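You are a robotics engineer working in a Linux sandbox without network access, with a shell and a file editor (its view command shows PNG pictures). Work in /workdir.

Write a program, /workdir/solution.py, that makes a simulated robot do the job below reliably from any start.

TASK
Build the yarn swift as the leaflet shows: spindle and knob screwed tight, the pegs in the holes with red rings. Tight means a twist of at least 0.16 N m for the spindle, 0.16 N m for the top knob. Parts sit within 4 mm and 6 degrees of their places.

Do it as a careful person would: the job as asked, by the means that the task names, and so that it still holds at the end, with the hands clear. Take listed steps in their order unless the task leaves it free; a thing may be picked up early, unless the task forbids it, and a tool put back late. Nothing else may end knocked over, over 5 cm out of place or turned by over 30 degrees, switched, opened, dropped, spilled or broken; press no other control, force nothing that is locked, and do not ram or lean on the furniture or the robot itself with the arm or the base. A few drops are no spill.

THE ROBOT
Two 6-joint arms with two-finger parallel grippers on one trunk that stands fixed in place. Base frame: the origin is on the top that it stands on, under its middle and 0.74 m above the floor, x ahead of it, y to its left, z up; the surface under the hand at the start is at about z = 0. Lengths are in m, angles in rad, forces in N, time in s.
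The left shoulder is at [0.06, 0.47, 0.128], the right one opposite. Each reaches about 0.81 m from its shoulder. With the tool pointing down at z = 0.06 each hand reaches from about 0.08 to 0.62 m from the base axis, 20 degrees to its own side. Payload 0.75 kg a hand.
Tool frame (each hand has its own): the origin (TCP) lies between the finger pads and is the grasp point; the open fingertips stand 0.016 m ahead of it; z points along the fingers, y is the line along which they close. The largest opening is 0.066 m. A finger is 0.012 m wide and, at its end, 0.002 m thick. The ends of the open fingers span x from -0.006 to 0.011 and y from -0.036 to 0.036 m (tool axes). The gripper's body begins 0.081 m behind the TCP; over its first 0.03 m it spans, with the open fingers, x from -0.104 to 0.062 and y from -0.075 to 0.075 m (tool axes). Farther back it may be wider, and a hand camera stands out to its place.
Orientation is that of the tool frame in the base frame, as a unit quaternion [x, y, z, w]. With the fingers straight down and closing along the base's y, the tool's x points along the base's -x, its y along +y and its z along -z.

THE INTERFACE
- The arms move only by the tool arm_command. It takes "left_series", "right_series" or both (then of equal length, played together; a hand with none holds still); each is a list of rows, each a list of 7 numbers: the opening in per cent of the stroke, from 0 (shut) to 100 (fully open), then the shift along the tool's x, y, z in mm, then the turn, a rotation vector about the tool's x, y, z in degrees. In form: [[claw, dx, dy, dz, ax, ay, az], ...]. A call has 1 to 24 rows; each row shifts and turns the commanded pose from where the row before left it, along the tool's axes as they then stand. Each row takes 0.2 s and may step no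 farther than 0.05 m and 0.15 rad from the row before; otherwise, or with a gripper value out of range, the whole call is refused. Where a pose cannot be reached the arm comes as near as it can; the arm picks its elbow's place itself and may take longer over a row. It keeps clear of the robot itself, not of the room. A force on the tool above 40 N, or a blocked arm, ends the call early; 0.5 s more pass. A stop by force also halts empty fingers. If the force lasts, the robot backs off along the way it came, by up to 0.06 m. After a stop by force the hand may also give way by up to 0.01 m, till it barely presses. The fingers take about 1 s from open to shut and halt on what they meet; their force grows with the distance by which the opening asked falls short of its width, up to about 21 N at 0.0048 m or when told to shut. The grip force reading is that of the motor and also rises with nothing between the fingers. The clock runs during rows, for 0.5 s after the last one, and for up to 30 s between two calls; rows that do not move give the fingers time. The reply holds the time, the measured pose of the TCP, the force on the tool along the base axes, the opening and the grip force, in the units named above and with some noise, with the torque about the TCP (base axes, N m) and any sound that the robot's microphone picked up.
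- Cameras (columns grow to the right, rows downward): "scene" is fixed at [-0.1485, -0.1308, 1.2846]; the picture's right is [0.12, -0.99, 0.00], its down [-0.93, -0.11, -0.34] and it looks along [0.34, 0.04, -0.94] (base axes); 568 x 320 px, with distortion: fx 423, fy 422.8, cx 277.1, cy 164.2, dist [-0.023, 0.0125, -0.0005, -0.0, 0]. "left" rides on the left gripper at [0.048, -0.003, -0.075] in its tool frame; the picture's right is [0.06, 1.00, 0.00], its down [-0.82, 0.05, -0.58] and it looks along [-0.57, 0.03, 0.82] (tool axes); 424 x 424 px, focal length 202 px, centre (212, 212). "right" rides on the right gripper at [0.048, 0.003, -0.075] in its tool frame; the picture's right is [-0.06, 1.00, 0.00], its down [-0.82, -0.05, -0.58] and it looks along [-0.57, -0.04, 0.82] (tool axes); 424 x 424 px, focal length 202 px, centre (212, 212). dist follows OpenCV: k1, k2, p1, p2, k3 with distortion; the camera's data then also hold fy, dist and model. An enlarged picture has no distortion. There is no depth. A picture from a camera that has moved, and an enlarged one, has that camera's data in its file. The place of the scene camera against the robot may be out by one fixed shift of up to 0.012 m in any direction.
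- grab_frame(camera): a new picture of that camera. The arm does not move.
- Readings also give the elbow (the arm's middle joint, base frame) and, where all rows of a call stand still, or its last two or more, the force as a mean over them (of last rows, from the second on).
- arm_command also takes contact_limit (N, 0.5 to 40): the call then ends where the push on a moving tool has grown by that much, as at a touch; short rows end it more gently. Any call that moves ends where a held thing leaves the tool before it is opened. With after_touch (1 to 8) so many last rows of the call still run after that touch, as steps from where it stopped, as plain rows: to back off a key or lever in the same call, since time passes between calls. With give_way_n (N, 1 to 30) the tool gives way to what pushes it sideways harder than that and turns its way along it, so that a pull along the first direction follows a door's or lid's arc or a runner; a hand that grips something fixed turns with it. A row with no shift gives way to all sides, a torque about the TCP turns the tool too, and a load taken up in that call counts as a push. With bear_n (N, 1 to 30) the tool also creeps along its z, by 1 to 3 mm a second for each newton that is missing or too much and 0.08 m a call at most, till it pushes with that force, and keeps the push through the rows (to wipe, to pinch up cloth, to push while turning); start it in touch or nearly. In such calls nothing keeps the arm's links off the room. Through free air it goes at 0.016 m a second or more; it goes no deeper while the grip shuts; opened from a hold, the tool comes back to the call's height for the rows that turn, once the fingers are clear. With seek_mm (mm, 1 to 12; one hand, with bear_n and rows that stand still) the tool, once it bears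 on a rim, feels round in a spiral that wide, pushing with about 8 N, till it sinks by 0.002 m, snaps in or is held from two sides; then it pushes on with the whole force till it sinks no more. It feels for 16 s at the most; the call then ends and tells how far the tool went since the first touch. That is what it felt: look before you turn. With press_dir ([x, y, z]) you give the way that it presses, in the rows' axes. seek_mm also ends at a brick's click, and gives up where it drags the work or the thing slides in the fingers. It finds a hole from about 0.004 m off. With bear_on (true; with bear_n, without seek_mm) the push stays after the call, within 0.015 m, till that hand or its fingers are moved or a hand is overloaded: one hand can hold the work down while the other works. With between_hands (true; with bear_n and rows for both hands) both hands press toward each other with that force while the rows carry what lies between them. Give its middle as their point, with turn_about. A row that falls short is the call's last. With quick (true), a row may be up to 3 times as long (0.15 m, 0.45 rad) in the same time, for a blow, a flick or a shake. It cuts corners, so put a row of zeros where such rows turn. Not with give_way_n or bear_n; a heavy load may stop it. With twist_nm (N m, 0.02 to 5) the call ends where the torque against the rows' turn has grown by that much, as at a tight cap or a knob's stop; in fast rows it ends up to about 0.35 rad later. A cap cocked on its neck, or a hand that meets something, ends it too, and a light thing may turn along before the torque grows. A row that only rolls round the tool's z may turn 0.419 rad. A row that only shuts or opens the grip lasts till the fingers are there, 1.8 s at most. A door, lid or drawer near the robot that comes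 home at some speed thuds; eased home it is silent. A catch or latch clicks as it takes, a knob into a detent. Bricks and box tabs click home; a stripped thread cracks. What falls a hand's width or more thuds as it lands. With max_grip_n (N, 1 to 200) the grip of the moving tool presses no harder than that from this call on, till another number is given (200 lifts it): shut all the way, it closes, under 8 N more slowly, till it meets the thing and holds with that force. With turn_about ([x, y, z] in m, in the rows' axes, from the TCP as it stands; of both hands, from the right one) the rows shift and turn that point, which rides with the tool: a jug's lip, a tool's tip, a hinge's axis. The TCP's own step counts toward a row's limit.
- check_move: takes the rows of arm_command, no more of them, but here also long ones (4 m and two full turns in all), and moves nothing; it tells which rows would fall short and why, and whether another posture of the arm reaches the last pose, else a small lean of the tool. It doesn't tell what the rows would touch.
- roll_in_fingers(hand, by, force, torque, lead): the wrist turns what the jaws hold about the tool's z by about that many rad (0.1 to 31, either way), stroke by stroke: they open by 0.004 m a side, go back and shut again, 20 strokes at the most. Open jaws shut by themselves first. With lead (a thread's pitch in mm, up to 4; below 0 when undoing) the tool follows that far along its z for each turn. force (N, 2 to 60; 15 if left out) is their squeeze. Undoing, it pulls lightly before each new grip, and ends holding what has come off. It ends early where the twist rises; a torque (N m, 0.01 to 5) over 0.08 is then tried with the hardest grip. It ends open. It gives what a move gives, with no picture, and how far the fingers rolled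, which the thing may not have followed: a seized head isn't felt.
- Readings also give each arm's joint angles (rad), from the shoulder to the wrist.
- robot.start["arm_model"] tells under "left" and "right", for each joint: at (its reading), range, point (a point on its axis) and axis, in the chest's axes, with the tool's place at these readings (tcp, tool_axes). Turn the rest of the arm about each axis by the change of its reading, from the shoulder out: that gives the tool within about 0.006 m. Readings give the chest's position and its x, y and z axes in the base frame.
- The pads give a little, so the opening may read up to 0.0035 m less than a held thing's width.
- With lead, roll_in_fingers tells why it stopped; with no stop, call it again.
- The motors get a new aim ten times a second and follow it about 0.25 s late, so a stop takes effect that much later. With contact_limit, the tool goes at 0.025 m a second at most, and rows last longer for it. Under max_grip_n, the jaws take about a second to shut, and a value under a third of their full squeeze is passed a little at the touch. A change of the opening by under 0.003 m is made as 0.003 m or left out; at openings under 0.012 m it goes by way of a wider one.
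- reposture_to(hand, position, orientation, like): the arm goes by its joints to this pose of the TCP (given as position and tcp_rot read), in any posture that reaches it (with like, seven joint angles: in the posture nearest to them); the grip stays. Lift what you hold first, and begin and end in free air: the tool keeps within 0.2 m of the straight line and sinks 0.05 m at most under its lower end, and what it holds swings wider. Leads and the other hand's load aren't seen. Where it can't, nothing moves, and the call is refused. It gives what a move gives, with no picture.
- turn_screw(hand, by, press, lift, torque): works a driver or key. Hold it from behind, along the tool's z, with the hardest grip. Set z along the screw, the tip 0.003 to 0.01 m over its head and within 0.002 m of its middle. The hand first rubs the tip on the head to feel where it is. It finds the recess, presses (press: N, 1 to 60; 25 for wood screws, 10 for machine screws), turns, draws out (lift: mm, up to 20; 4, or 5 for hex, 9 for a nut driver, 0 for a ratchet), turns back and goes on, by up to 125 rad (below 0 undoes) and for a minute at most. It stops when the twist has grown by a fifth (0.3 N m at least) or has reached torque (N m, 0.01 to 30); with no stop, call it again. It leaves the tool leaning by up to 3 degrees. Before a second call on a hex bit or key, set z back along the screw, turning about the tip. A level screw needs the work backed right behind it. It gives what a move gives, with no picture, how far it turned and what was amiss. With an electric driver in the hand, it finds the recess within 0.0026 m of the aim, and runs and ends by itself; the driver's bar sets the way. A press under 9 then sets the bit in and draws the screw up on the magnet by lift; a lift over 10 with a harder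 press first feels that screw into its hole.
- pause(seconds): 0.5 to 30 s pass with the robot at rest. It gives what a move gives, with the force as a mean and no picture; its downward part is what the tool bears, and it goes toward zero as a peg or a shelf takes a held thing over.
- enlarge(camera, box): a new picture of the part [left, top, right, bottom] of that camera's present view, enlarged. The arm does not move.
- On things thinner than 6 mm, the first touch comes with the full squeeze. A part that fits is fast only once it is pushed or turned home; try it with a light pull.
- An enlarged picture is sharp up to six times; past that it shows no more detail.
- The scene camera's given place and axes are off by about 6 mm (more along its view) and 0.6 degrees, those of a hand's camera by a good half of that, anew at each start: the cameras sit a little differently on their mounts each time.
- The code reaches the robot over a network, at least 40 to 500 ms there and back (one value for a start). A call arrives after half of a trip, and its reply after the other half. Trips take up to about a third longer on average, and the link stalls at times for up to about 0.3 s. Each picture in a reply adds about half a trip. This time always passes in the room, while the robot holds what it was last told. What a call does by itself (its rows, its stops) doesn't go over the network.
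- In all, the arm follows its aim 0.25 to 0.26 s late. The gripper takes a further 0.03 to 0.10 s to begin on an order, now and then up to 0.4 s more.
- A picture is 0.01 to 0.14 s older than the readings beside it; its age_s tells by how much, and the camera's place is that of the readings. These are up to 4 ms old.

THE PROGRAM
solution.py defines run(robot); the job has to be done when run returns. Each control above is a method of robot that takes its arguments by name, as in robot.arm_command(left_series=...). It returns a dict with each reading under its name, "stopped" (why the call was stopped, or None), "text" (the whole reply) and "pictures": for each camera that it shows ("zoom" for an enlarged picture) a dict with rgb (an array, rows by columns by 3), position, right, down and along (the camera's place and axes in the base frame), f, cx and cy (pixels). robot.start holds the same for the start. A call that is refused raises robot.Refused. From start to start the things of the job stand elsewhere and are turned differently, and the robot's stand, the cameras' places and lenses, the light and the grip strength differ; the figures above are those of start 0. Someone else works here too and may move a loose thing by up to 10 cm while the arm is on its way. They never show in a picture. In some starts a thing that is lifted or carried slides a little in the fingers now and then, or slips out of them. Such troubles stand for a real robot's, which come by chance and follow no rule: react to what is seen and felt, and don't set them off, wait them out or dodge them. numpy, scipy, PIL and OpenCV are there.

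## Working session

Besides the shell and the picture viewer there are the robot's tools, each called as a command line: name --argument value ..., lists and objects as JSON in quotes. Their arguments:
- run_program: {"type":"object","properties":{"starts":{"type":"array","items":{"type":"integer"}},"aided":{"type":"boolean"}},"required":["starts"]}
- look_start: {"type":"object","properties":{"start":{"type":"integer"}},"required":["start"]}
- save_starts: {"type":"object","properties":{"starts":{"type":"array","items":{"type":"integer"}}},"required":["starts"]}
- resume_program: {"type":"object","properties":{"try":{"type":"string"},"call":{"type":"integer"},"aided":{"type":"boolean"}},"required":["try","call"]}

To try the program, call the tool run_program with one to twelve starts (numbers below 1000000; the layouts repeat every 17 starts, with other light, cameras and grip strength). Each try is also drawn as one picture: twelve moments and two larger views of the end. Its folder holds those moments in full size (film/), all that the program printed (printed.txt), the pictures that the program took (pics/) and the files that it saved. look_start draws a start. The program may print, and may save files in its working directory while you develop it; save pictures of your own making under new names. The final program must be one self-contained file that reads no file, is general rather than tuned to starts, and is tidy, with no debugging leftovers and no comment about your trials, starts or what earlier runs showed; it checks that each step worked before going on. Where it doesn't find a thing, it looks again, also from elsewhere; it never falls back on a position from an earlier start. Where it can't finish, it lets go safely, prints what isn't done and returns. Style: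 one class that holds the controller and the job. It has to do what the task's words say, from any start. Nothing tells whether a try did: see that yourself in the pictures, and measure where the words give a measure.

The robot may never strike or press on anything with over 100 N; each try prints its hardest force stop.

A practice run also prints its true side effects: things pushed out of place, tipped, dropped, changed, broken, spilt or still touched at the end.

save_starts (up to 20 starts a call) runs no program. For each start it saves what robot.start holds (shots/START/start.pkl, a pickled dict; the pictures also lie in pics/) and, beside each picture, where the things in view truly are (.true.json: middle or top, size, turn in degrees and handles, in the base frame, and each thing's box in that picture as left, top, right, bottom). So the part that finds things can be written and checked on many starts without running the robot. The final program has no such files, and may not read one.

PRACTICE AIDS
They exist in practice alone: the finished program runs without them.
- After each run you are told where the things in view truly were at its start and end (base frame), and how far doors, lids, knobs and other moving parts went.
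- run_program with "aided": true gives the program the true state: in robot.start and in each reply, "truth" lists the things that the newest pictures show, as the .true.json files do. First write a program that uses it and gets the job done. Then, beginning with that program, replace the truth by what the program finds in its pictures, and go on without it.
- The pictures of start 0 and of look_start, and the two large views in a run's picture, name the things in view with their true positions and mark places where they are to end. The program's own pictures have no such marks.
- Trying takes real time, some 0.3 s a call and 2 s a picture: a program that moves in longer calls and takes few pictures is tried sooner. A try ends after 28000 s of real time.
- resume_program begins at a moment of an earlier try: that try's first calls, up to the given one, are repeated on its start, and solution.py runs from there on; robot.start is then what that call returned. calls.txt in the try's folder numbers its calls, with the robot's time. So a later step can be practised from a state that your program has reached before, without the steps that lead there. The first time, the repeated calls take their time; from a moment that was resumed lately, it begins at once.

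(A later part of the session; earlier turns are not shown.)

View /workdir/view/a.png

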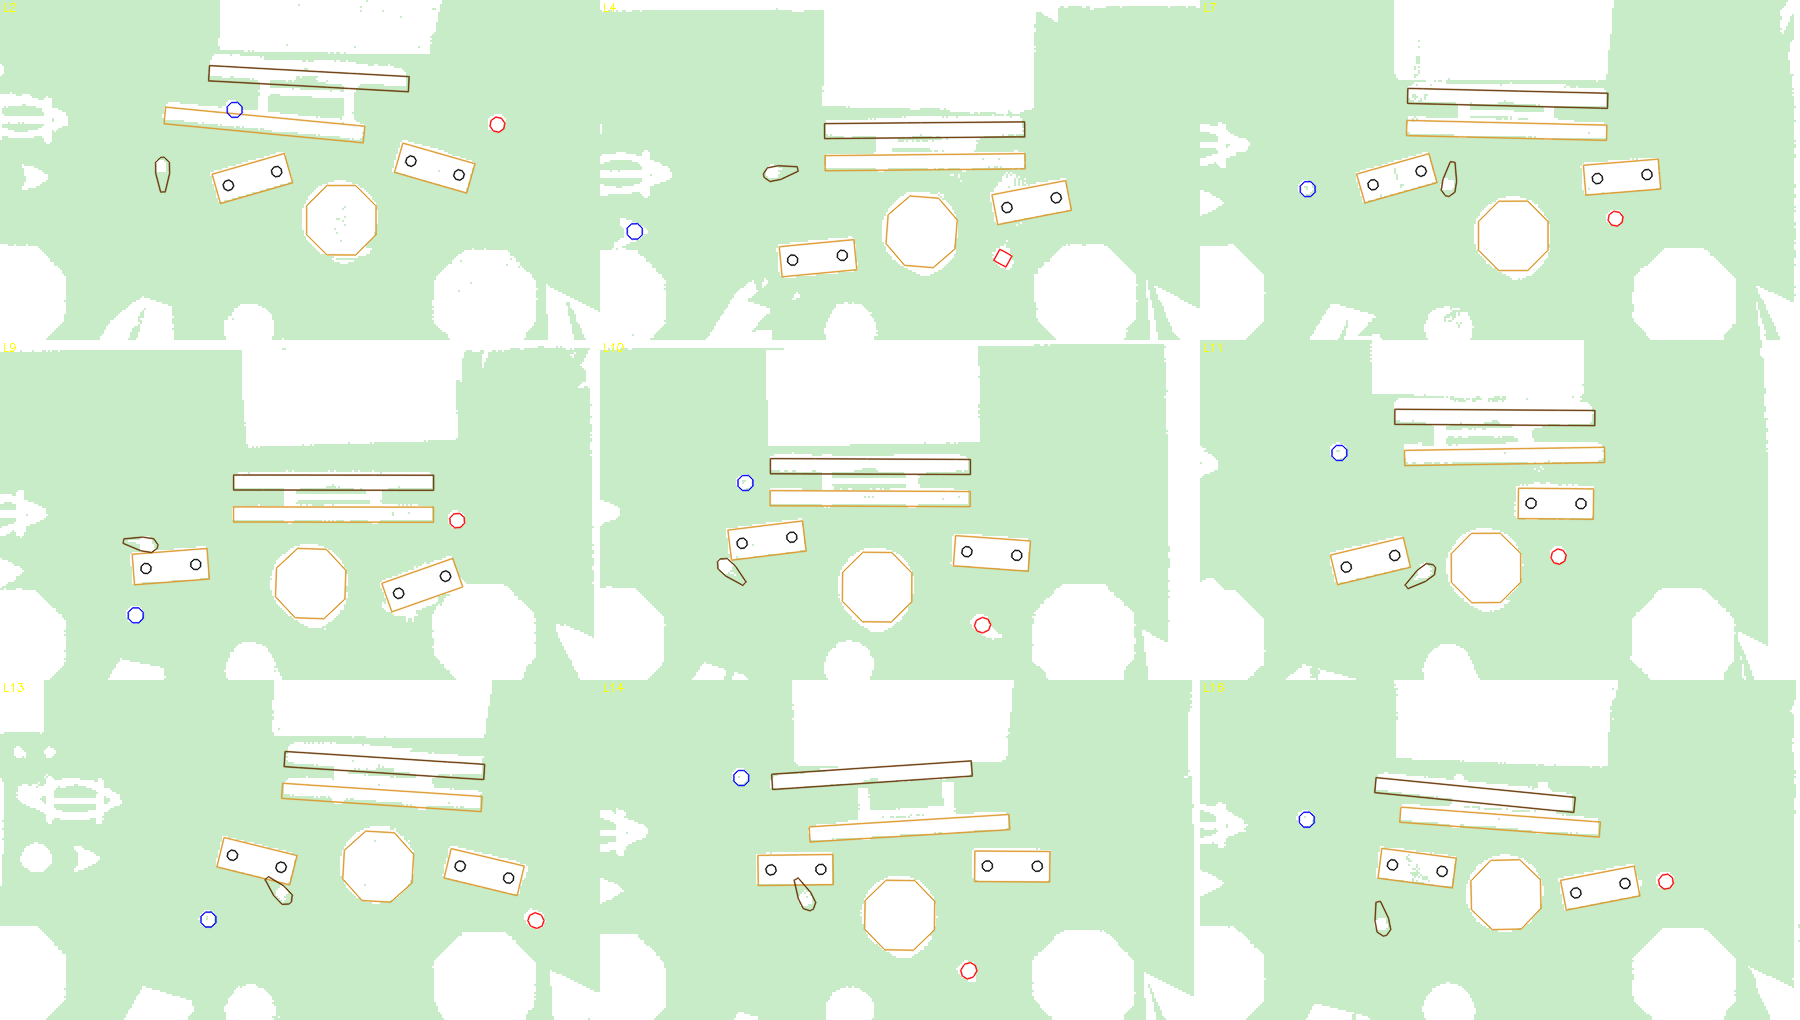

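```bash
cd /workdir; ls; wc -l src/*.py dev/*.py; cat tools/py; cat src/a_geometry.py src/b_shapes.py
```

```text
dev
pics
runs
shots
solution.py
src
start0
tools
view
   187 src/a_geometry.py
   147 src/b_shapes.py
    51 src/c_vision.py
    88 src/c_x.py
   185 src/c_y.py
   388 src/d_motion.py
   118 src/e_find.py
   128 src/f_plan.py
   168 dev/base.py
    62 dev/cal2.py
    52 dev/design.py
    35 dev/ds.py
    42 dev/fitmodel.py
    26 dev/ortho.py
    78 dev/sfm.py
  1292 dev/swift.py
    17 dev/t1.py
    13 dev/track.py
    30 dev/truth.py
    13 dev/views.py
  3120 total
#!/bin/bash
cd /workdir; tools/build.sh; OMP_NUM_THREADS=1 OPENBLAS_NUM_THREADS=1 PYTHONPATH=$PYTHONPATH:/workdir python "$@"
"""Builds the yarn swift of the leaflet with two arms and their hand cameras.

The arms first calibrate themselves from pictures of the table. Every part is
then found by its colour, measured by fitting its edges, picked with a planned
grip, measured again in the fingers and put in its place. Lengths are in m and
angles in rad; poses are 4 x 4 matrices.
"""
import itertools
import re
from types import SimpleNamespace as Record

import cv2
import numpy as np
from scipy.spatial.transform import Rotation

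MM = 0.001
DEG = np.pi / 180
UP = np.array([0.0, 0.0, 1.0])
SIDES = {"right": -1, "left": 1}
OTHER = {"right": "left", "left": "right"}


# ---------------------------------------------------------------- geometry

def turn(axis, angle):
    """The pose that turns by angle about the x, y or z axis."""
    i, j = {"x": (1, 2), "y": (2, 0), "z": (0, 1)}[axis]
    pose = np.eye(4)
    pose[i, i] = pose[j, j] = np.cos(angle)
    pose[j, i] = np.sin(angle)
    pose[i, j] = -pose[j, i]
    return pose


def shift(x, y, z):
    pose = np.eye(4)
    pose[:3, 3] = x, y, z
    return pose


def nudge(step):
    """The pose of a shift and a rotation vector, six numbers in all."""
    pose = shift(*step[:3])
    pose[:3, :3] = Rotation.from_rotvec(step[3:]).as_matrix()
    return pose


def step_of(pose):
    return np.r_[pose[:3, 3], Rotation.from_matrix(pose[:3, :3]).as_rotvec()]


def invert(pose):
    result = np.eye(4)
    result[:3, :3] = pose[:3, :3].T
    result[:3, 3] = -pose[:3, 3] @ pose[:3, :3]
    return result


def carry(pose, points):
    return np.asarray(points) @ pose[:3, :3].T + pose[:3, 3]


def unit(vectors):
    return vectors / (np.linalg.norm(vectors, axis=-1, keepdims=True) + 1e-12)


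def pointing(point, yaw, pitch=0.0):
    """A tool pose that points down and leans by pitch toward the direction yaw."""
    return shift(*point) @ turn("z", yaw) @ turn("y", np.pi - pitch)


def yaw_of(pose):
    return np.arctan2(pose[1, 0], pose[0, 0])


def tilt_of(pose):
    return np.arccos(np.clip(pose[2, 2], -1, 1))


def block(pose, x, y, z, rounded=False):
    """An obstacle: a box with these spans in pose, or the upright cylinder in it."""
    low, high = np.array([x, y, z], float).T
    return invert(pose @ shift(*(low + high) / 2)), (high - low) / 2, rounded


def column(pose, radius, z):
    return block(pose, (-radius, radius), (-radius, radius), z, True)


def all_distances(blocks, points):
    """For each block the signed distance of each point from it."""
    frames, halves, rounded = (np.array(item) for item in zip(*blocks))
    local = np.abs(points @ frames[:, :3, :3].transpose(0, 2, 1) + frames[:, None, :3, 3])
    local[rounded, :, 0] = np.hypot(local[rounded, :, 0], local[rounded, :, 1])
    local[rounded, :, 1] = 0
    over = local - halves[:, None]
    outside = np.sqrt((np.maximum(over, 0) ** 2).sum(2))
    return outside + np.minimum(over.max(2), 0)


def distances(blocks, points):
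    return all_distances(blocks, points).min(0)


# --------------------------------------------------------------- the robot

UPPER_ARM, ELBOW_BEND, FOREARM, HAND = 0.3059, 0.1959, 0.3, 0.1997
FRICTION = np.array([7, 9, 6, 6, 5, 6]) * 1e-3  # how far each joint trails its command
FULL_GAP = 66 * MM
FINGERTIP = np.array([2.5, 0, 16]) * MM


def shoulder(hand):
    return np.array([0.06, 0.47 * SIDES[hand], 0.128])


def forward(hand, q):
    """The tool pose for heading, shoulder, elbow and the three wrist angles."""
    upper = shift(*shoulder(hand)) @ turn("z", q[0]) @ turn("y", q[1] + ELBOW_BEND)
    lower = upper @ shift(0, 0, UPPER_ARM) @ turn("y", q[2] - ELBOW_BEND)
    wrist = lower @ shift(0, 0, FOREARM) @ turn("z", q[3]) @ turn("y", q[4])
    return wrist @ turn("z", q[5]) @ shift(0, 0, HAND)


def joints_for(hand, pose):
    """The joint angles with the elbow up; beyond reach, those of the stretched arm."""
    x, y, z = pose[:3, 3] - HAND * pose[:3, 2] - shoulder(hand)
    heading, out = np.arctan2(y, x), np.hypot(x, y)
    span = np.clip(np.hypot(out, z), 0.05, UPPER_ARM + FOREARM - 1e-6)
    lean = np.arctan2(out, z) - np.arccos((UPPER_ARM**2 + span**2 - FOREARM**2) / (2 * UPPER_ARM * span))
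    bend = np.arccos((span**2 - UPPER_ARM**2 - FOREARM**2) / (2 * UPPER_ARM * FOREARM))
    wrist = (turn("z", heading) @ turn("y", lean + bend))[:3, :3].T @ pose[:3, :3]
    return np.array([heading, lean - ELBOW_BEND, bend + ELBOW_BEND, np.arctan2(wrist[1, 2], wrist[0, 2]),
                     np.arccos(np.clip(wrist[2, 2], -1, 1)), np.arctan2(wrist[2, 1], -wrist[2, 0])])


def joint_range(hand):
    """The part of the joints' ranges that is used; the trunk limits the inward heading."""
    heading = (-1.0, 1.32) if hand == "right" else (-1.32, 1.0)
    return np.array([heading, (-1.0, 1.17), (0.5, 2.85), (-2.6, 2.6), (0.2, 2.12), (-2.92, 2.92)]).T


def hand_balls():
    """Balls (x, y, z, radius) that cover one finger, and those that cover the hand's body."""
    finger = []
    for z, low, high, radius in ((14.5, -4, 9, 1.5), (10, -6, 10, 2.5), (5, -8, 11, 3.5), (-2, -11, 13, 5),
                                 (-10, -15, 15, 7), (-20, -19, 17, 10), (-33, -26, 23, 12),
                                 (-48, -30, 28, 14), (-64, -30, 28, 14)):
        finger += [(x, radius, z, radius) for x in np.linspace(low + radius, high - radius, 3)]
    body = [(x, y, -87, 15) for x in (-21, -2, 17) for y in np.linspace(-62, 62, 7)]
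    body += [(50, 0, -82, 17), (33, 0, -95, 15), (-45, 0, -115, 20)]
    body += [(x, y, z, 20) for x in (-94, -72) for y in (-9, 9) for z in (-111, -122)]
    body += [(-8, 0, -120, 33), (0, 0, -150, 40), (0, 0, -180, 42), (0, 0, -205, 42)]
    return np.array(finger) * MM, np.array(body) * MM


FINGER_BALLS, BODY_BALLS = hand_balls()


def tool_balls(tool, gap):
    finger = FINGER_BALLS + [0, gap / 2, 0, 0]
    balls = np.vstack([finger, finger * [1, -1, 1, 1], BODY_BALLS])
    return np.c_[carry(tool, balls[:, :3]), balls[:, 3]]


def arm_balls(hand, q, gap):
    """Balls that cover the whole arm, and the tool pose."""
    tool = forward(hand, q)
    elbow = shoulder(hand) + UPPER_ARM * (turn("z", q[0]) @ turn("y", q[1] + ELBOW_BEND))[:3, 2]
    wrist = tool[:3, 3] - HAND * tool[:3, 2]
    links = np.vstack([np.linspace(wrist, elbow, 8), np.linspace(elbow, shoulder(hand), 8)[1:4]])
    return np.vstack([tool_balls(tool, gap), np.c_[links, np.full(len(links), 0.042)]]), tool


def robot_blocks():
    """The camera post and the arms' bases."""
    blocks = [column(np.eye(4), 0.055, (0, 0.1)), column(np.eye(4), 0.03, (0, 1.0))]
    for hand in SIDES:
        base = shift(*shoulder(hand)[:2], 0)
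        blocks += [column(base, 0.11, (0, 0.035)), column(base, 0.065, (0, 0.19))]
    return blocks


def ball_distance(first, second):
    """The least distance between two sets of balls."""
    square = (first[:, :3]**2).sum(1)[:, None] + (second[:, :3]**2).sum(1) - 2 * first[:, :3] @ second[:, :3].T
    return (np.sqrt(np.maximum(square, 0)) - first[:, 3:] - second[:, 3]).min()


# --------------------------------------------------------------- the parts

def ring_points(centre, radius, count):
    angles = (np.arange(count) + 0.5) * 2 * np.pi / count
    radial = np.c_[np.cos(angles), np.sin(angles), np.zeros(count)]
    return np.asarray(centre) + radius * radial, np.cross(UP, radial)


def line_points(start, end, spacing):
    count = max(2, int(np.linalg.norm(end - start) / spacing))
    points = start + np.outer((np.arange(count) + 0.5) / count, end - start)
    return points, np.tile(unit(end - start), (count, 1))


def turned(colour, profile, columns, bore=0.0, marks=()):
    """A round part from its outline (radius, z) and the circles marked on it, all in mm."""
    profile, bore = np.array(profile) * MM, bore * MM
    circles = [ring_points([0, 0, z], r, int(np.clip(r / MM * 3, 16, 90)))
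               for r, z in [*profile, *np.reshape(marks, (-1, 2)) * MM]]

    def inside(points):
        radius = np.hypot(points[..., 0], points[..., 1]) + 0.1 * MM
        return (radius < np.interp(points[..., 2], profile[:, 1], profile[:, 0], -1, -1)) & (radius > bore)

    def edges(eye):
        found = list(circles)
        for (r0, z0), (r1, z1) in zip(profile, profile[1:]):
            grazing = (r0 + (r1 - r0) * (eye[2] - z0) / max(z1 - z0, 1e-9)) / np.hypot(*eye[:2])
            if z1 - z0 > MM and abs(grazing) < 1:
                for angle in np.arctan2(eye[1], eye[0]) + np.array([-1, 1]) * np.arccos(grazing):
                    radial = np.array([np.cos(angle), np.sin(angle), 0])
                    found.append(line_points(r0 * radial + z0 * UP, r1 * radial + z1 * UP, 1.5 * MM))
        return [np.vstack(item) for item in zip(*found)]

    height = profile[-1, 1]
    skin = [ring_points([0, 0, z * MM], r * MM, 8)[0] for r, low, high in columns
            for z in np.linspace(low, high, 2 + int((high - low) / 15))]
    return Record(colour=colour, inside=inside, edges=edges, round=True, skin=np.vstack(skin),
                  middle=height / 2 * UP, size=np.hypot(height / 2, profile[:, 0].max()),
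                  blocks=lambda pose: [column(pose, r * MM, (low * MM, high * MM)) for r, low, high in columns])


def plank(colour, length, width, height, holes=(), notch=None):
    """A flat part that lies along x, with holes (x, radius) and a notch (from z, to z), all in mm."""
    x, y, z = length / 2 * MM, width / 2 * MM, height * MM
    holes = np.reshape(holes, (-1, 2)) * MM
    low, high = np.array(notch or (0, 0)) * MM
    half = 15.5 * MM if notch else 0
    floor, mouth = (low, high) if low else (high, low)
    outline = [(-x, z - mouth), (-x, mouth), (-half, mouth), (-half, floor)][:4 if notch else 2] if notch \
        else [(-x, 0), (-x, z)]
    outline += [(-a, b) for a, b in outline[::-1]]
    lines = [((a, side, b), (c, side, d)) for (a, b), (c, d) in zip(outline, np.roll(outline, 1, 0))
             for side in (-y, y)] + [((a, -y, b), (a, y, b)) for a, b in outline]
    found = [line_points(np.array(a), np.array(b), max(2 * MM, abs(a[0] - b[0]) / 40)) for a, b in lines]
    for at, radius in holes:
        faces = (floor, z - mouth) if notch and at == 0 else (0, z)
        found += [ring_points([at, 0, face], radius, 24 if at == 0 else 12) for face in faces]
    found = [np.vstack(item) for item in zip(*found)]

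    def inside(points):
        along, across, up = np.abs(points[..., 0]), np.abs(points[..., 1]), points[..., 2]
        solid = (along < x) & (across < y) & (up > 0) & (up < z) & ~((along < half) & (up > low) & (up < high))
        for at, radius in holes:
            solid &= np.hypot(points[..., 0] - at, across) > radius + 0.1 * MM
        return solid

    skin = np.array(list(itertools.product(np.linspace(-x, x, int(length / 14)), (-y, y), (0, z))))
    return Record(colour=colour, inside=inside, edges=lambda eye: found, round=False, skin=skin,
                  middle=z / 2 * UP, size=np.hypot(x, y),
                  blocks=lambda pose: [block(pose, (-x, x), (-y, y), (0, z))])


def joined(things):
    """One shape, in the axes of the first, for things that are fixed to each other."""
    parts = [(thing.shape, invert(things[0].pose) @ thing.pose) for thing in things]

    def edges(eye):
        found = [(pose, *shape.edges(carry(invert(pose), eye))) for shape, pose in parts]
        return (np.vstack([carry(pose, points) for pose, points, _ in found]),
                np.vstack([tangents @ pose[:3, :3].T for pose, _, tangents in found]))

    return Record(edges=edges, middle=things[0].shape.middle,
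                  inside=lambda points: np.any([shape.inside(carry(invert(pose), points)) for shape, pose in parts], 0))


PEG_HOLES = [side * at * MM for side in (-1, 1) for at in (120, 150, 180)]
ARM_HOLES = [(0, 5.3)] + [(at / MM, 4.7) for at in PEG_HOLES]
SHAPES = {
    "foot": turned("pale", [(75, 0), (75, 27), (67, 34)], [(75, 0, 34)], marks=[(8, 34), (4, 34)]),
    "spindle": turned("brown", [(3, 0), (4, 1.5), (4, 10.3), (14.5, 10.3), (14.5, 31.5), (5, 31.5), (5, 59), (4, 59),
                                (4, 67.5), (3, 69)], [(4, 0, 10), (15, 10, 32), (5, 32, 69)]),
    "washer": turned("white", [(16, 0.8), (16, 6.8), (15, 8)], [(16, 0, 8)], 5.5, [(5.5, 7), (6, 8)]),
    "pale arm": plank("pale", 400, 30, 18, ARM_HOLES, (9, 18)),
    "dark arm": plank("brown", 400, 30, 18, ARM_HOLES, (0, 9)),
    "knob": turned("red", [(14.3, 0), (14.7, 17.5), (11.75, 24)], [(15, 0, 24)], marks=[(4.3, 0)]),
    "peg": turned("pale", [(4.75, 0), (4.75, 16), (8, 16), (8, 88), (10.4, 93.7), (10.4, 100), (6, 106)],
                  [(5, 0, 16), (8, 16, 88), (10.5, 88, 106)]),
    "rack": plank("pale", 150, 60, 24),
}


def resting(name, height, tilt=0.0):
    """The part's pose with its middle at this height (mm) over the origin, tipped by tilt (degrees) about x."""
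    return shift(0, 0, height * MM) @ turn("x", tilt * DEG) @ shift(*-SHAPES[name].middle)


ARM_RESTS = [(21, 0), (9, 0), (27, 90), (27, -90), (15, 90), (15, -90), (18, 30), (18, -30), (21, 180), (9, 180)]
RESTS = {name: [resting(name, *rest) for rest in rests] for name, rests in {
    "foot": [(17, 0)], "rack": [(12, 0)], "pale arm": ARM_RESTS, "dark arm": ARM_RESTS,
    "peg": [(61, 0), (9, 88)], "spindle": [(14.5, 90), (12, 104), (18, 76)],
    "knob": [(12, 0), (12, 180), (14.5, 90)], "washer": [(4, 0)]}.items()}


def grips(width, place, pitches, ahead=0.0, rolls=(0,), final=True, cost=0.0):
    """Tool poses in a part's axes that hold its point place (mm) this far ahead of the TCP, at several pitches."""
    return [Record(width=width * MM, final=final, cost=cost + 0.006 * abs(pitch) * final,
                   tool=shift(*np.array(place) * MM) @ turn("x", roll * DEG) @ turn("y", (180 - pitch) * DEG)
                   @ shift(-FINGERTIP[0] * (pitch != 0), 0, -(ahead + 4 * abs(np.sin(2 * pitch * DEG))) * MM))
            for pitch in pitches for roll in rolls]


ARM_GRIPS = (grips(30, (32, 0, 9), (0, -12, 12, -25, 25, -38), 10)
             + grips(18, (45, 0, 9), (0, -20, 20, -35), 5, (90, -90), False)
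             + grips(30, (45, 0, 9), (0, -20, 20, -35), 10, (180,), False))
GRIPS = {
    "spindle": grips(10, (0, 0, 51), (0,)) + grips(29, (0, 0, 21), (90, -90, 65, -65, 115, -115), 5, final=False),
    "washer": grips(32, (0, 0, 4.5), (0, -12, 12, -24, 24, -36, 36), 13),
    "pale arm": ARM_GRIPS,
    "dark arm": ARM_GRIPS,
    "knob": grips(29, (0, 0, 12), (0,), 8) + grips(29, (0, 0, 12), (-15, 15, -30, 30, -45, 45, 90, -90), 6, final=False)
    + grips(29, (0, 0, 9), (180, 155, -155), 10, final=False),
    "peg": grips(21, (0, 0, 97), (0, -12, 15, 30, 42), 4) + grips(16, (0, 0, 58), (55, -70, -90), 9, cost=0.4)
    + grips(16, (0, 0, 58), (90,), 9, final=False),
}


def seat(height, depth, nose=0.0, yaw=0.0):
    """Where a part sits on the foot (a peg: on its hole), how deep it goes on, and how high its leading end is; in mm."""
    return Record(place=shift(0, 0, height * MM) @ turn("z", yaw), depth=depth * MM, nose=nose * MM * UP)


SEATS = {"spindle": seat(24, 10), "washer": seat(56, 37), "pale arm": seat(64, 29), "dark arm": seat(64, 20, 9, np.pi / 2),
         "knob": seat(83, 10), "peg": seat(2, 16)}
STROKE = 5.2  # how far the wrist rolls in one stroke
```

```bash
cd /workdir; cat src/d_motion.py
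```

```text
# ----------------------------------------------------------------- the job

class Trouble(Exception):
    """A step did not go as planned."""


# Tool poses for the survey: x, y, z in cm; yaw, pitch and roll in degrees.
SURVEY = {
    "right": [(25, -50, 25, -80, -5, 0), (33, -44, 24, -20, -10, 15), (22, -38, 24, 10, 15, 0),
              (22, -22, 24, 0, 10, -20), (36, -22, 22, -35, -10, 10), (38, -19, 19, -70, -35, -20),
              (35, -17, 20, -60, 50, -40), (28, -6, 19, -15, 20, 0), (37, -22, 20, 50, 50, 15),
              (33, -10, 21, 50, -10, -15), (35, -25, 24, 85, -10, 20), (35, -18, 22, 90, -45, 35),
              (39, -4, 25, 180, -50, 10), (27, -18, 24, 165, -5, 0), (34, -44, 25, 150, -15, -10)],
    "left": [(27, 33, 25, 55, -15, 0), (36, 26, 24, 0, -5, -15), (21, 25, 24, -25, 10, 0),
             (21, 10, 22, 0, 10, 20), (36, 13, 22, 20, -10, -10), (37, -6, 19, 60, -30, 30),
             (38, -7, 29, 20, 40, 30), (29, 1, 18, 0, 15, 0), (32, 5, 20, -50, -10, 15),
             (35, 22, 24, -80, 0, -20), (39, 4, 26, -130, 15, -35), (27, 12, 23, -150, -5, 0),
             (28, 16, 23, -140, -15, -40), (34, 33, 25, -135, -10, 10)],
}
TABLE = np.array([[-0.02, -0.7], [0.66, 0.5]])
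TRAVEL_ROOM = 18 * MM
OPENING = 16 * MM  # how much wider than a part the fingers are opened
STANDOFF = 60 * MM  # how far from a part the hand stops for a last look
HOVER = 40 * MM  # and how high over its place


def new_thing(name):
    return Record(name=name, shape=SHAPES[name], pose=None, in_tool=None, grip=None, rack=None)


class SwiftBuilder:
    """The controller of both arms and the job that they do."""

    def __init__(self, robot):
        self.robot = robot
        self.state = robot.start
        self.random = np.random.default_rng(0)
        self.offset = {hand: np.zeros(6) for hand in SIDES}  # true joint angles less their readings
        self.sag = {hand: np.zeros(6) for hand in SIDES}  # commands less the readings, friction aside
        self.command = {hand: self.reading(hand) for hand in SIDES}
        self.command_known = dict.fromkeys(SIDES, False)
        self.aim = {hand: self.joints(hand) for hand in SIDES}  # the joint angles last wanted
        self.lead = {hand: np.zeros(6) for hand in SIDES}  # what was added to them against friction
        self.claw = dict.fromkeys(SIDES, 100.0)
        self.told_mount = {hand: invert(self.reading(hand)) @ self.told_camera(robot.start["pictures"][hand])
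                           for hand in SIDES}
        self.mount = dict(self.told_mount)
        self.lens = {hand: robot.start["pictures"][hand] for hand in SIDES}
        self.table = dict.fromkeys(SIDES)  # the table's colour in each camera
        self.bare = np.zeros(np.ceil((TABLE[1] - TABLE[0]) / CELL).astype(int))  # how often each spot was seen bare
        self.held = dict.fromkeys(SIDES)
        self.foot = new_thing("foot")
        self.racks = [new_thing("rack") for _ in range(2)]
        self.parts = {name: new_thing(name) for name in ("pale arm", "dark arm", "spindle", "knob", "washer")}
        self.pegs = [new_thing("peg") for _ in range(4)]
        self.things = []  # those whose place is known
        self.swift = []  # those that are built in, in their order
        self.furniture = [block(np.eye(4), (-1, 1), (-1, 1), (0, 0.13)),
                          block(np.eye(4), (0.48, 1), (-1, 1), (0, 0.27))]

    def note(self, *words):
        pass

    # ---- readings

    def reading(self, hand):
        pose = shift(*self.state[f"{hand}_position"])
        pose[:3, :3] = Rotation.from_quat(self.state[f"{hand}_tcp_rot"]).as_matrix()
        return pose

    def joints(self, hand):
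        return joints_for(hand, self.reading(hand)) + self.offset[hand]

    def tool(self, hand):
        return forward(hand, self.joints(hand))

    def gap(self, hand):
        return self.state[f"{hand}_finger_gap"]

    def balls(self, hand):
        return arm_balls(hand, self.joints(hand), self.gap(hand))[0]

    # ---- commands

    def update(self, reply):
        self.state = reply
        for hand, thing in self.held.items():
            if thing and self.gap(hand) < thing.grip.width / 2 - MM:
                self.held[hand] = None
                raise Trouble(f"the {thing.name} slipped out of the {hand} hand")
            if thing:
                thing.pose = self.tool(hand) @ thing.in_tool

    def rows_for(self, hand, poses):
        steps = [step_of(invert(a) @ b) for a, b in zip([self.command[hand], *poses], poses)]
        return [[self.claw[hand], *np.round(np.r_[step[:3] / MM, step[3:] / DEG], 5).tolist()] for step in steps]

    def play(self, hand, poses, **options):
        """Command the poses in turn. Returns why the arm stopped early, or None."""
        for first in range(0, len(poses), 24):
            batch = poses[first:first + 24]
            self.state = self.robot.arm_command(**{f"{hand}_series": self.rows_for(hand, batch)}, **options)
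            stop = self.state["stopped"] or ("out of reach" if "out of reach" in self.state["text"] else None)
            self.command[hand] = batch[-1]
            if stop:
                self.note("stop", hand, stop[:150])
                self.command[hand], self.aim[hand] = self.reading(hand), self.joints(hand)
                self.command_known[hand] = "now the measured one" in stop
                row = re.search(r"row (\d+).*on the row's line", stop)
                if row:
                    end = batch[int(row.group(1)) - 1]
                    along = unit(batch[-1][:3, 3] - batch[max(int(row.group(1)) - 4, 0)][:3, 3])
                    behind = along * (along @ (self.command[hand] - end)[:3, 3])
                    self.command[hand] = shift(*behind) @ end
            self.update(self.state)
            if stop:
                return stop
        return None

    def commands_for(self, hand, path):
        """Command poses for a path of true joint angles, in steps that a row allows."""
        poses, last = [], joints_for(hand, self.command[hand])
        for q in path:
            q = q - self.offset[hand] + self.sag[hand]
            step = step_of(invert(forward(hand, last)) @ forward(hand, q))
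            count = 1 + int(max(np.linalg.norm(step[:3]) / 0.045, np.linalg.norm(step[3:]) / 0.14))
            poses += [forward(hand, between) for between in np.linspace(last, q, count + 1)[1:]]
            last = q
        return poses

    def follow(self, hand, path, **options):
        return self.play(hand, self.commands_for(hand, path), **options)

    def set_gap(self, hand, gap):
        claw = float(np.clip(100 * gap / FULL_GAP, 0, 100))
        if claw != self.claw[hand]:
            self.claw[hand] = claw
            self.play(hand, [self.command[hand]])

    def pin_command(self, hand):
        """After a stop the commanded pose is only roughly known: set it anew, in free air."""
        if not self.command_known[hand]:
            pose = self.command[hand]
            try:
                self.update(self.robot.reposture_to(
                    hand=hand, position=pose[:3, 3].tolist(), like=self.state[f"{hand}_joint angles"],
                    orientation=Rotation.from_matrix(pose[:3, :3]).as_quat().tolist()))
            except self.robot.Refused:
                return
            self.command_known[hand] = True

    # ---- keeping clear

    def obstacles(self, without=()):
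        things = [thing for thing in self.things if not any(thing is other for other in without)]
        return robot_blocks() + self.furniture + [item for thing in things for item in thing.shape.blocks(thing.pose)]

    def room_test(self, hand, gap=None, without=None, floor=0.02):
        """A function that gives the least distance from anything at given joint angles.

        With a gap it is for planning: the hand counts as empty, and the other arm as out of the way."""
        load = self.held[hand] if gap is None else None
        blocks = self.obstacles([load, without]) + [block(np.eye(4), (-1, 1), (-1, 1), (-1, floor))]
        other = self.balls(OTHER[hand]) if gap is None else None

        def room(q):
            balls, tool = arm_balls(hand, q, self.gap(hand) if gap is None else gap)
            least = np.inf
            if load:
                skin = np.c_[carry(tool @ load.in_tool, load.shape.skin), np.zeros(len(load.shape.skin))]
                least = ball_distance(skin, balls[-9:])
                balls = np.vstack([balls, skin])
            if other is not None:
                least = min(least, ball_distance(balls, other))
            return min(least, (distances(blocks, balls[:, :3]) - balls[:, 3]).min())
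        return room

    def within_range(self, hand, pose, spare=0.0):
        """The joint angles for pose, or None where the arm can't take it."""
        q = joints_for(hand, pose)
        low, high = joint_range(hand)
        read = q - self.offset[hand]
        return q if (read > low + spare).all() and (read < high - spare).all() else None

    def route(self, hand, goal):
        """Joint angles to pass through so that the arm and its load touch nothing."""
        start, room = self.joints(hand), self.room_test(hand)
        ends = [(q, room(q) - 3 * MM) for q in (start, goal)]
        low, high = joint_range(hand) + self.offset[hand]

        def free(a, b):
            count = 2 + int(np.abs((b - a) * (1, 1, 1, 0.6, 0.6, 0.4)).sum() / 0.04)
            for q in self.random.permutation(np.linspace(a, b, count)):
                if room(q) < min(TRAVEL_ROOM, *(need + 0.03 * np.abs(q - end).max() for end, need in ends)):
                    return False
            return True

        def raised(q, height):
            return np.clip(joints_for(hand, shift(0, 0, height) @ forward(hand, q)), low, high)

        if free(start, goal):
            return [goal]
        trees = [[[start]], [[goal]]]
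        for attempt in range(240):
            near, far = trees[attempt % 2], trees[1 - attempt % 2]
            if attempt < 8:
                q = raised(near[0][0], 0.04 * (1 + attempt // 2))
            else:
                q = raised(start + self.random.uniform() * (goal - start), self.random.uniform(0, 0.2))
                q = np.clip(q + self.random.normal(size=6) * (0.2, 0.1, 0.1, 0.2, 0.2, 0.6), low, high)
            nearest = [sorted(tree, key=lambda branch: np.abs(branch[-1] - q).sum())[:3] for tree in (near, far)]
            branch = next((branch + [q] for branch in nearest[0] if free(branch[-1], q)), None)
            if branch:
                near.append(branch)
                rest = next((rest for rest in nearest[1] if free(rest[-1], q)), None)
                if rest:
                    path = (branch + rest[::-1])[::1 if attempt % 2 == 0 else -1]
                    for index in range(len(path) - 2, 0, -1):
                        if free(path[index - 1], path[index + 1]):
                            del path[index]
                    return path[1:]
        raise Trouble(f"no free way for the {hand} arm")

    # ---- moving

    def travel(self, hand, goal):
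        """Go to the joint angles goal through free air."""
        if goal is None or self.room_test(hand, floor=0)(goal) < MM:
            raise Trouble(f"the {hand} arm can't get to its goal")
        self.pin_command(hand)
        corners = [self.joints(hand)] + self.route(hand, goal)
        path = []
        for a, b in zip(corners, corners[1:]):
            probes = [forward(hand, q) for q in np.linspace(a, b, 9)]
            steps = np.array([step_of(invert(p) @ r) for p, r in zip(probes, probes[1:])])
            rows = 8 * max(np.linalg.norm(steps[:, :3], axis=1).max() / 0.035,
                           np.linalg.norm(steps[:, 3:], axis=1).max() / 0.135)
            pace = np.r_[0.4, np.ones(int(np.ceil(max(rows - 1.2, 0)))), 0.6, 0.25]
            path += [a + (b - a) * share for share in np.cumsum(pace) / pace.sum()]
        stop = self.follow(hand, path)
        if stop:
            raise Trouble(f"the {hand} arm was stopped on its way: {stop}")
        moved = np.clip((corners[-1] - corners[-2]) / 0.02, -1, 1)
        self.sag[hand] += 0.7 * (goal - self.joints(hand) - FRICTION * moved)
        self.aim[hand], self.lead[hand] = self.joints(hand), FRICTION * moved

    def land(self, hand, pose, point=(0, 0, 0), away=UP, within=1.2 * MM):
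        """Come to rest at pose, always from the same side, till the tool's point is within this of its line."""
        for attempt in range(9):
            wanted = shift(*away * (6 * MM if attempt == 0 and within < MM else 0)) @ pose
            goal = joints_for(hand, wanted)
            back = joints_for(hand, shift(*0.012 * away) @ wanted) - goal
            back = np.sign(back + 1e-3 * SIDES[hand]) * np.maximum(np.abs(back), 0.032)
            self.aim[hand], self.lead[hand] = goal, -FRICTION * np.sign(back)
            path = [goal + self.lead[hand] + back * share for share in (1, 1, 0.7, 0.45, 0.25, 0.1, 0)]
            stop = self.follow(hand, path)
            if stop:
                raise Trouble(f"the {hand} arm was stopped near its goal: {stop}")
            miss = carry(self.tool(hand), point) - carry(pose, point)
            self.note("  land", miss / MM)
            if max(np.linalg.norm(np.cross(miss, away)), 0.4 * abs(miss @ away)) < within * (1 + 0.1 * attempt):
                return
            self.sag[hand] += (0.9 if attempt == 0 else 0.6) * (goal - self.joints(hand))

    def trace(self, hand, poses, **options):
        """Pass through the tool poses, leading each joint against its friction."""
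        path = []
        for pose in poses:
            q = joints_for(hand, pose)
            self.lead[hand] = np.clip(self.lead[hand] + 20 * (q - self.aim[hand]), -FRICTION, FRICTION)
            self.aim[hand] = q
            path.append(q + self.lead[hand])
        return self.follow(hand, path, **options)

    def slide(self, hand, way, step=6 * MM, **options):
        """Shift the tool along a straight line, by this much in each row."""
        start, count = forward(hand, self.aim[hand]), int(np.ceil(np.linalg.norm(way) / step))
        return self.trace(hand, [shift(*way * (index + 1) / count) @ start for index in range(count)], **options)

    def relax(self, hand):
        """Stop pressing: command the place where the tool is."""
        self.aim[hand], self.lead[hand] = self.joints(hand), np.zeros(6)
        self.follow(hand, [self.aim[hand]])

    def park(self, hand):
        goal = joints_for(hand, pointing([0.27, 0.54 * SIDES[hand], 0.28], 0))
        if np.abs(goal - self.joints(hand)).max() > 0.1:
            self.travel(hand, goal)

    # ---- looking

    @staticmethod
    def told_camera(shot):
        pose = shift(*shot["position"])
        pose[:3, :3] = Rotation.from_matrix(np.transpose([shot["right"], shot["down"], shot["along"]])).as_matrix()
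        return pose

    def place_camera(self, picture):
        """Give the picture its true camera pose and that of the tool."""
        read = joints_for(picture.hand, picture.told @ invert(self.told_mount[picture.hand]))
        picture.tool = forward(picture.hand, read + self.offset[picture.hand])
        picture.camera = picture.tool @ self.mount[picture.hand]

    def photograph(self, hand, point=None, radius=0.0):
        """A picture by this hand's camera, enlarged to the ball of radius round point if that is given."""
        whole = self.lens[hand]
        if point is None:
            shot = self.robot.grab_frame(camera=hand)["pictures"][hand]
        else:
            view = Record(camera=self.tool(hand) @ self.mount[hand], f=whole["f"], centre=(whole["cx"], whole["cy"]))
            place, depth = project(view, point)
            side = whole["rgb"].shape[0]
            half = int(np.clip(1.15 * whole["f"] * radius / max(depth, 0.02), side / 12 + 1, side / 2))
            left, top = np.clip(place - half, 0, side - 2 * half).astype(int).tolist()
            shot = self.robot.enlarge(camera=hand, box=[left, top, left + 2 * half, top + 2 * half])["pictures"]["zoom"]
        picture = Record(hand=hand, rgb=np.asarray(shot["rgb"]), f=shot["f"], told=self.told_camera(shot),
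                         centre=np.array([shot["cx"], shot["cy"]]) - 0.5,
                         robot=np.vstack([self.balls(side) for side in SIDES]), table=self.table[hand])
        picture.tone = np.log(cv2.GaussianBlur(picture.rgb.astype(np.float32), (0, 0), 0.7) + 25)
        self.place_camera(picture)
        return picture

    def survey(self):
        """Pictures of the whole table by the hands that are empty."""
        pictures = []
        for hand in SIDES:
            if self.held[hand]:
                continue
            self.park(OTHER[hand])
            self.set_gap(hand, FULL_GAP)
            for x, y, z, yaw, pitch, roll in SURVEY[hand]:
                pose = pointing(np.array([x, y, z]) / 100, yaw * DEG, pitch * DEG) @ turn("x", roll * DEG)
                q = self.within_range(hand, pose)
                if q is not None and self.room_test(hand)(q) > TRAVEL_ROOM:
                    self.travel(hand, q)
                    pictures.append(self.photograph(hand))
                    pictures[-1].mount = invert(self.reading(hand)) @ pictures[-1].told
        return pictures

    def calibrate(self, pictures):
        """Fit the joints' offsets and the cameras' mounts so that the pictures agree. Returns the points seen."""
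        for hand in SIDES:
            steps = [step_of(invert(self.told_mount[hand]) @ item.mount) for item in pictures if item.hand == hand]
            self.told_mount[hand] = self.told_mount[hand] @ nudge(np.mean(steps, 0))
        matches = match_pictures(pictures)
        spread = np.repeat([0.04, 0.004, 0.006], [6, 3, 3])

        def misses(values):
            for hand, own in zip(SIDES, values.reshape(2, -1) * spread):
                self.offset[hand], self.mount[hand] = own[:6], self.told_mount[hand] @ nudge(own[6:])
            for picture in pictures:
                self.place_camera(picture)
            return meet(np.array([picture.camera for picture in pictures]), matches)

        values = np.zeros(24)
        for scale in (50e-3, 25e-3, 12e-3, 6e-3, 3e-3, 2e-3, 2e-3, 2e-3):
            miss = misses(values)[3]
            slopes = np.array([(misses(values + 1e-4 * axis)[3] - miss) / 1e-4 for axis in np.eye(24)])
            weights = min(1, 300 / max(len(miss), 1)) / (scale**2 + miss**2)
            values -= np.linalg.solve(slopes * weights @ slopes.T + np.eye(24), slopes @ (weights * miss) + values)
        points, _, sine, miss = misses(values)
        good = np.abs(miss) < 3e-3
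        self.note("calibration", len(pictures), len(miss), good.sum(), (values.reshape(2, -1) * spread / MM).round(1))
        if good.sum() < 100:
            raise Trouble("the pictures show too little to calibrate the arms")
        return points[good & (sine > 0.25)]

    def go_to_view(self, hand, point, distance, without=(), unlike=(), slant=30 * DEG):
        """Bring the camera to where it sees point, from a direction unlike the given ones. Returns that direction."""
        now, room, options = self.joints(hand), self.room_test(hand), []
        aim = np.array([-np.sin(10 * DEG), 0, np.cos(10 * DEG)])
        for away, yaw, pitch in itertools.product((1, 1.35, 1.8), range(0, 360, 15), (-45, -30, -10, 10, 25, 40, 55)):
            pose = pointing(point, yaw * DEG, pitch * DEG) @ shift(*-(self.mount[hand][:3, 3] + away * distance * aim))
            q = self.within_range(hand, pose, 0.03)
            sight = pose[:3, :3] @ aim
            if q is not None and all(sight @ other < np.cos(38 * DEG) for other in unlike):
                cost = 0.5 * np.abs(q - now).max() + 3 * (away - 1) + 3 * abs(np.arccos(-sight[2]) - slant)
                options.append((cost, q, sight, away * distance))
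        blocks, other = self.obstacles([*without, self.held[hand]]), self.balls(OTHER[hand])
        for _, q, sight, length in sorted(options, key=lambda option: option[0]):
            line = np.c_[point - np.outer(np.linspace(0.015, length, 30), sight), np.zeros(30)]
            if min(distances(blocks, line[:, :3]).min(), ball_distance(line, other)) > 4 * MM \
                    and room(q) > TRAVEL_ROOM + 5 * MM:
                self.travel(hand, q)
                return sight
        return None
```

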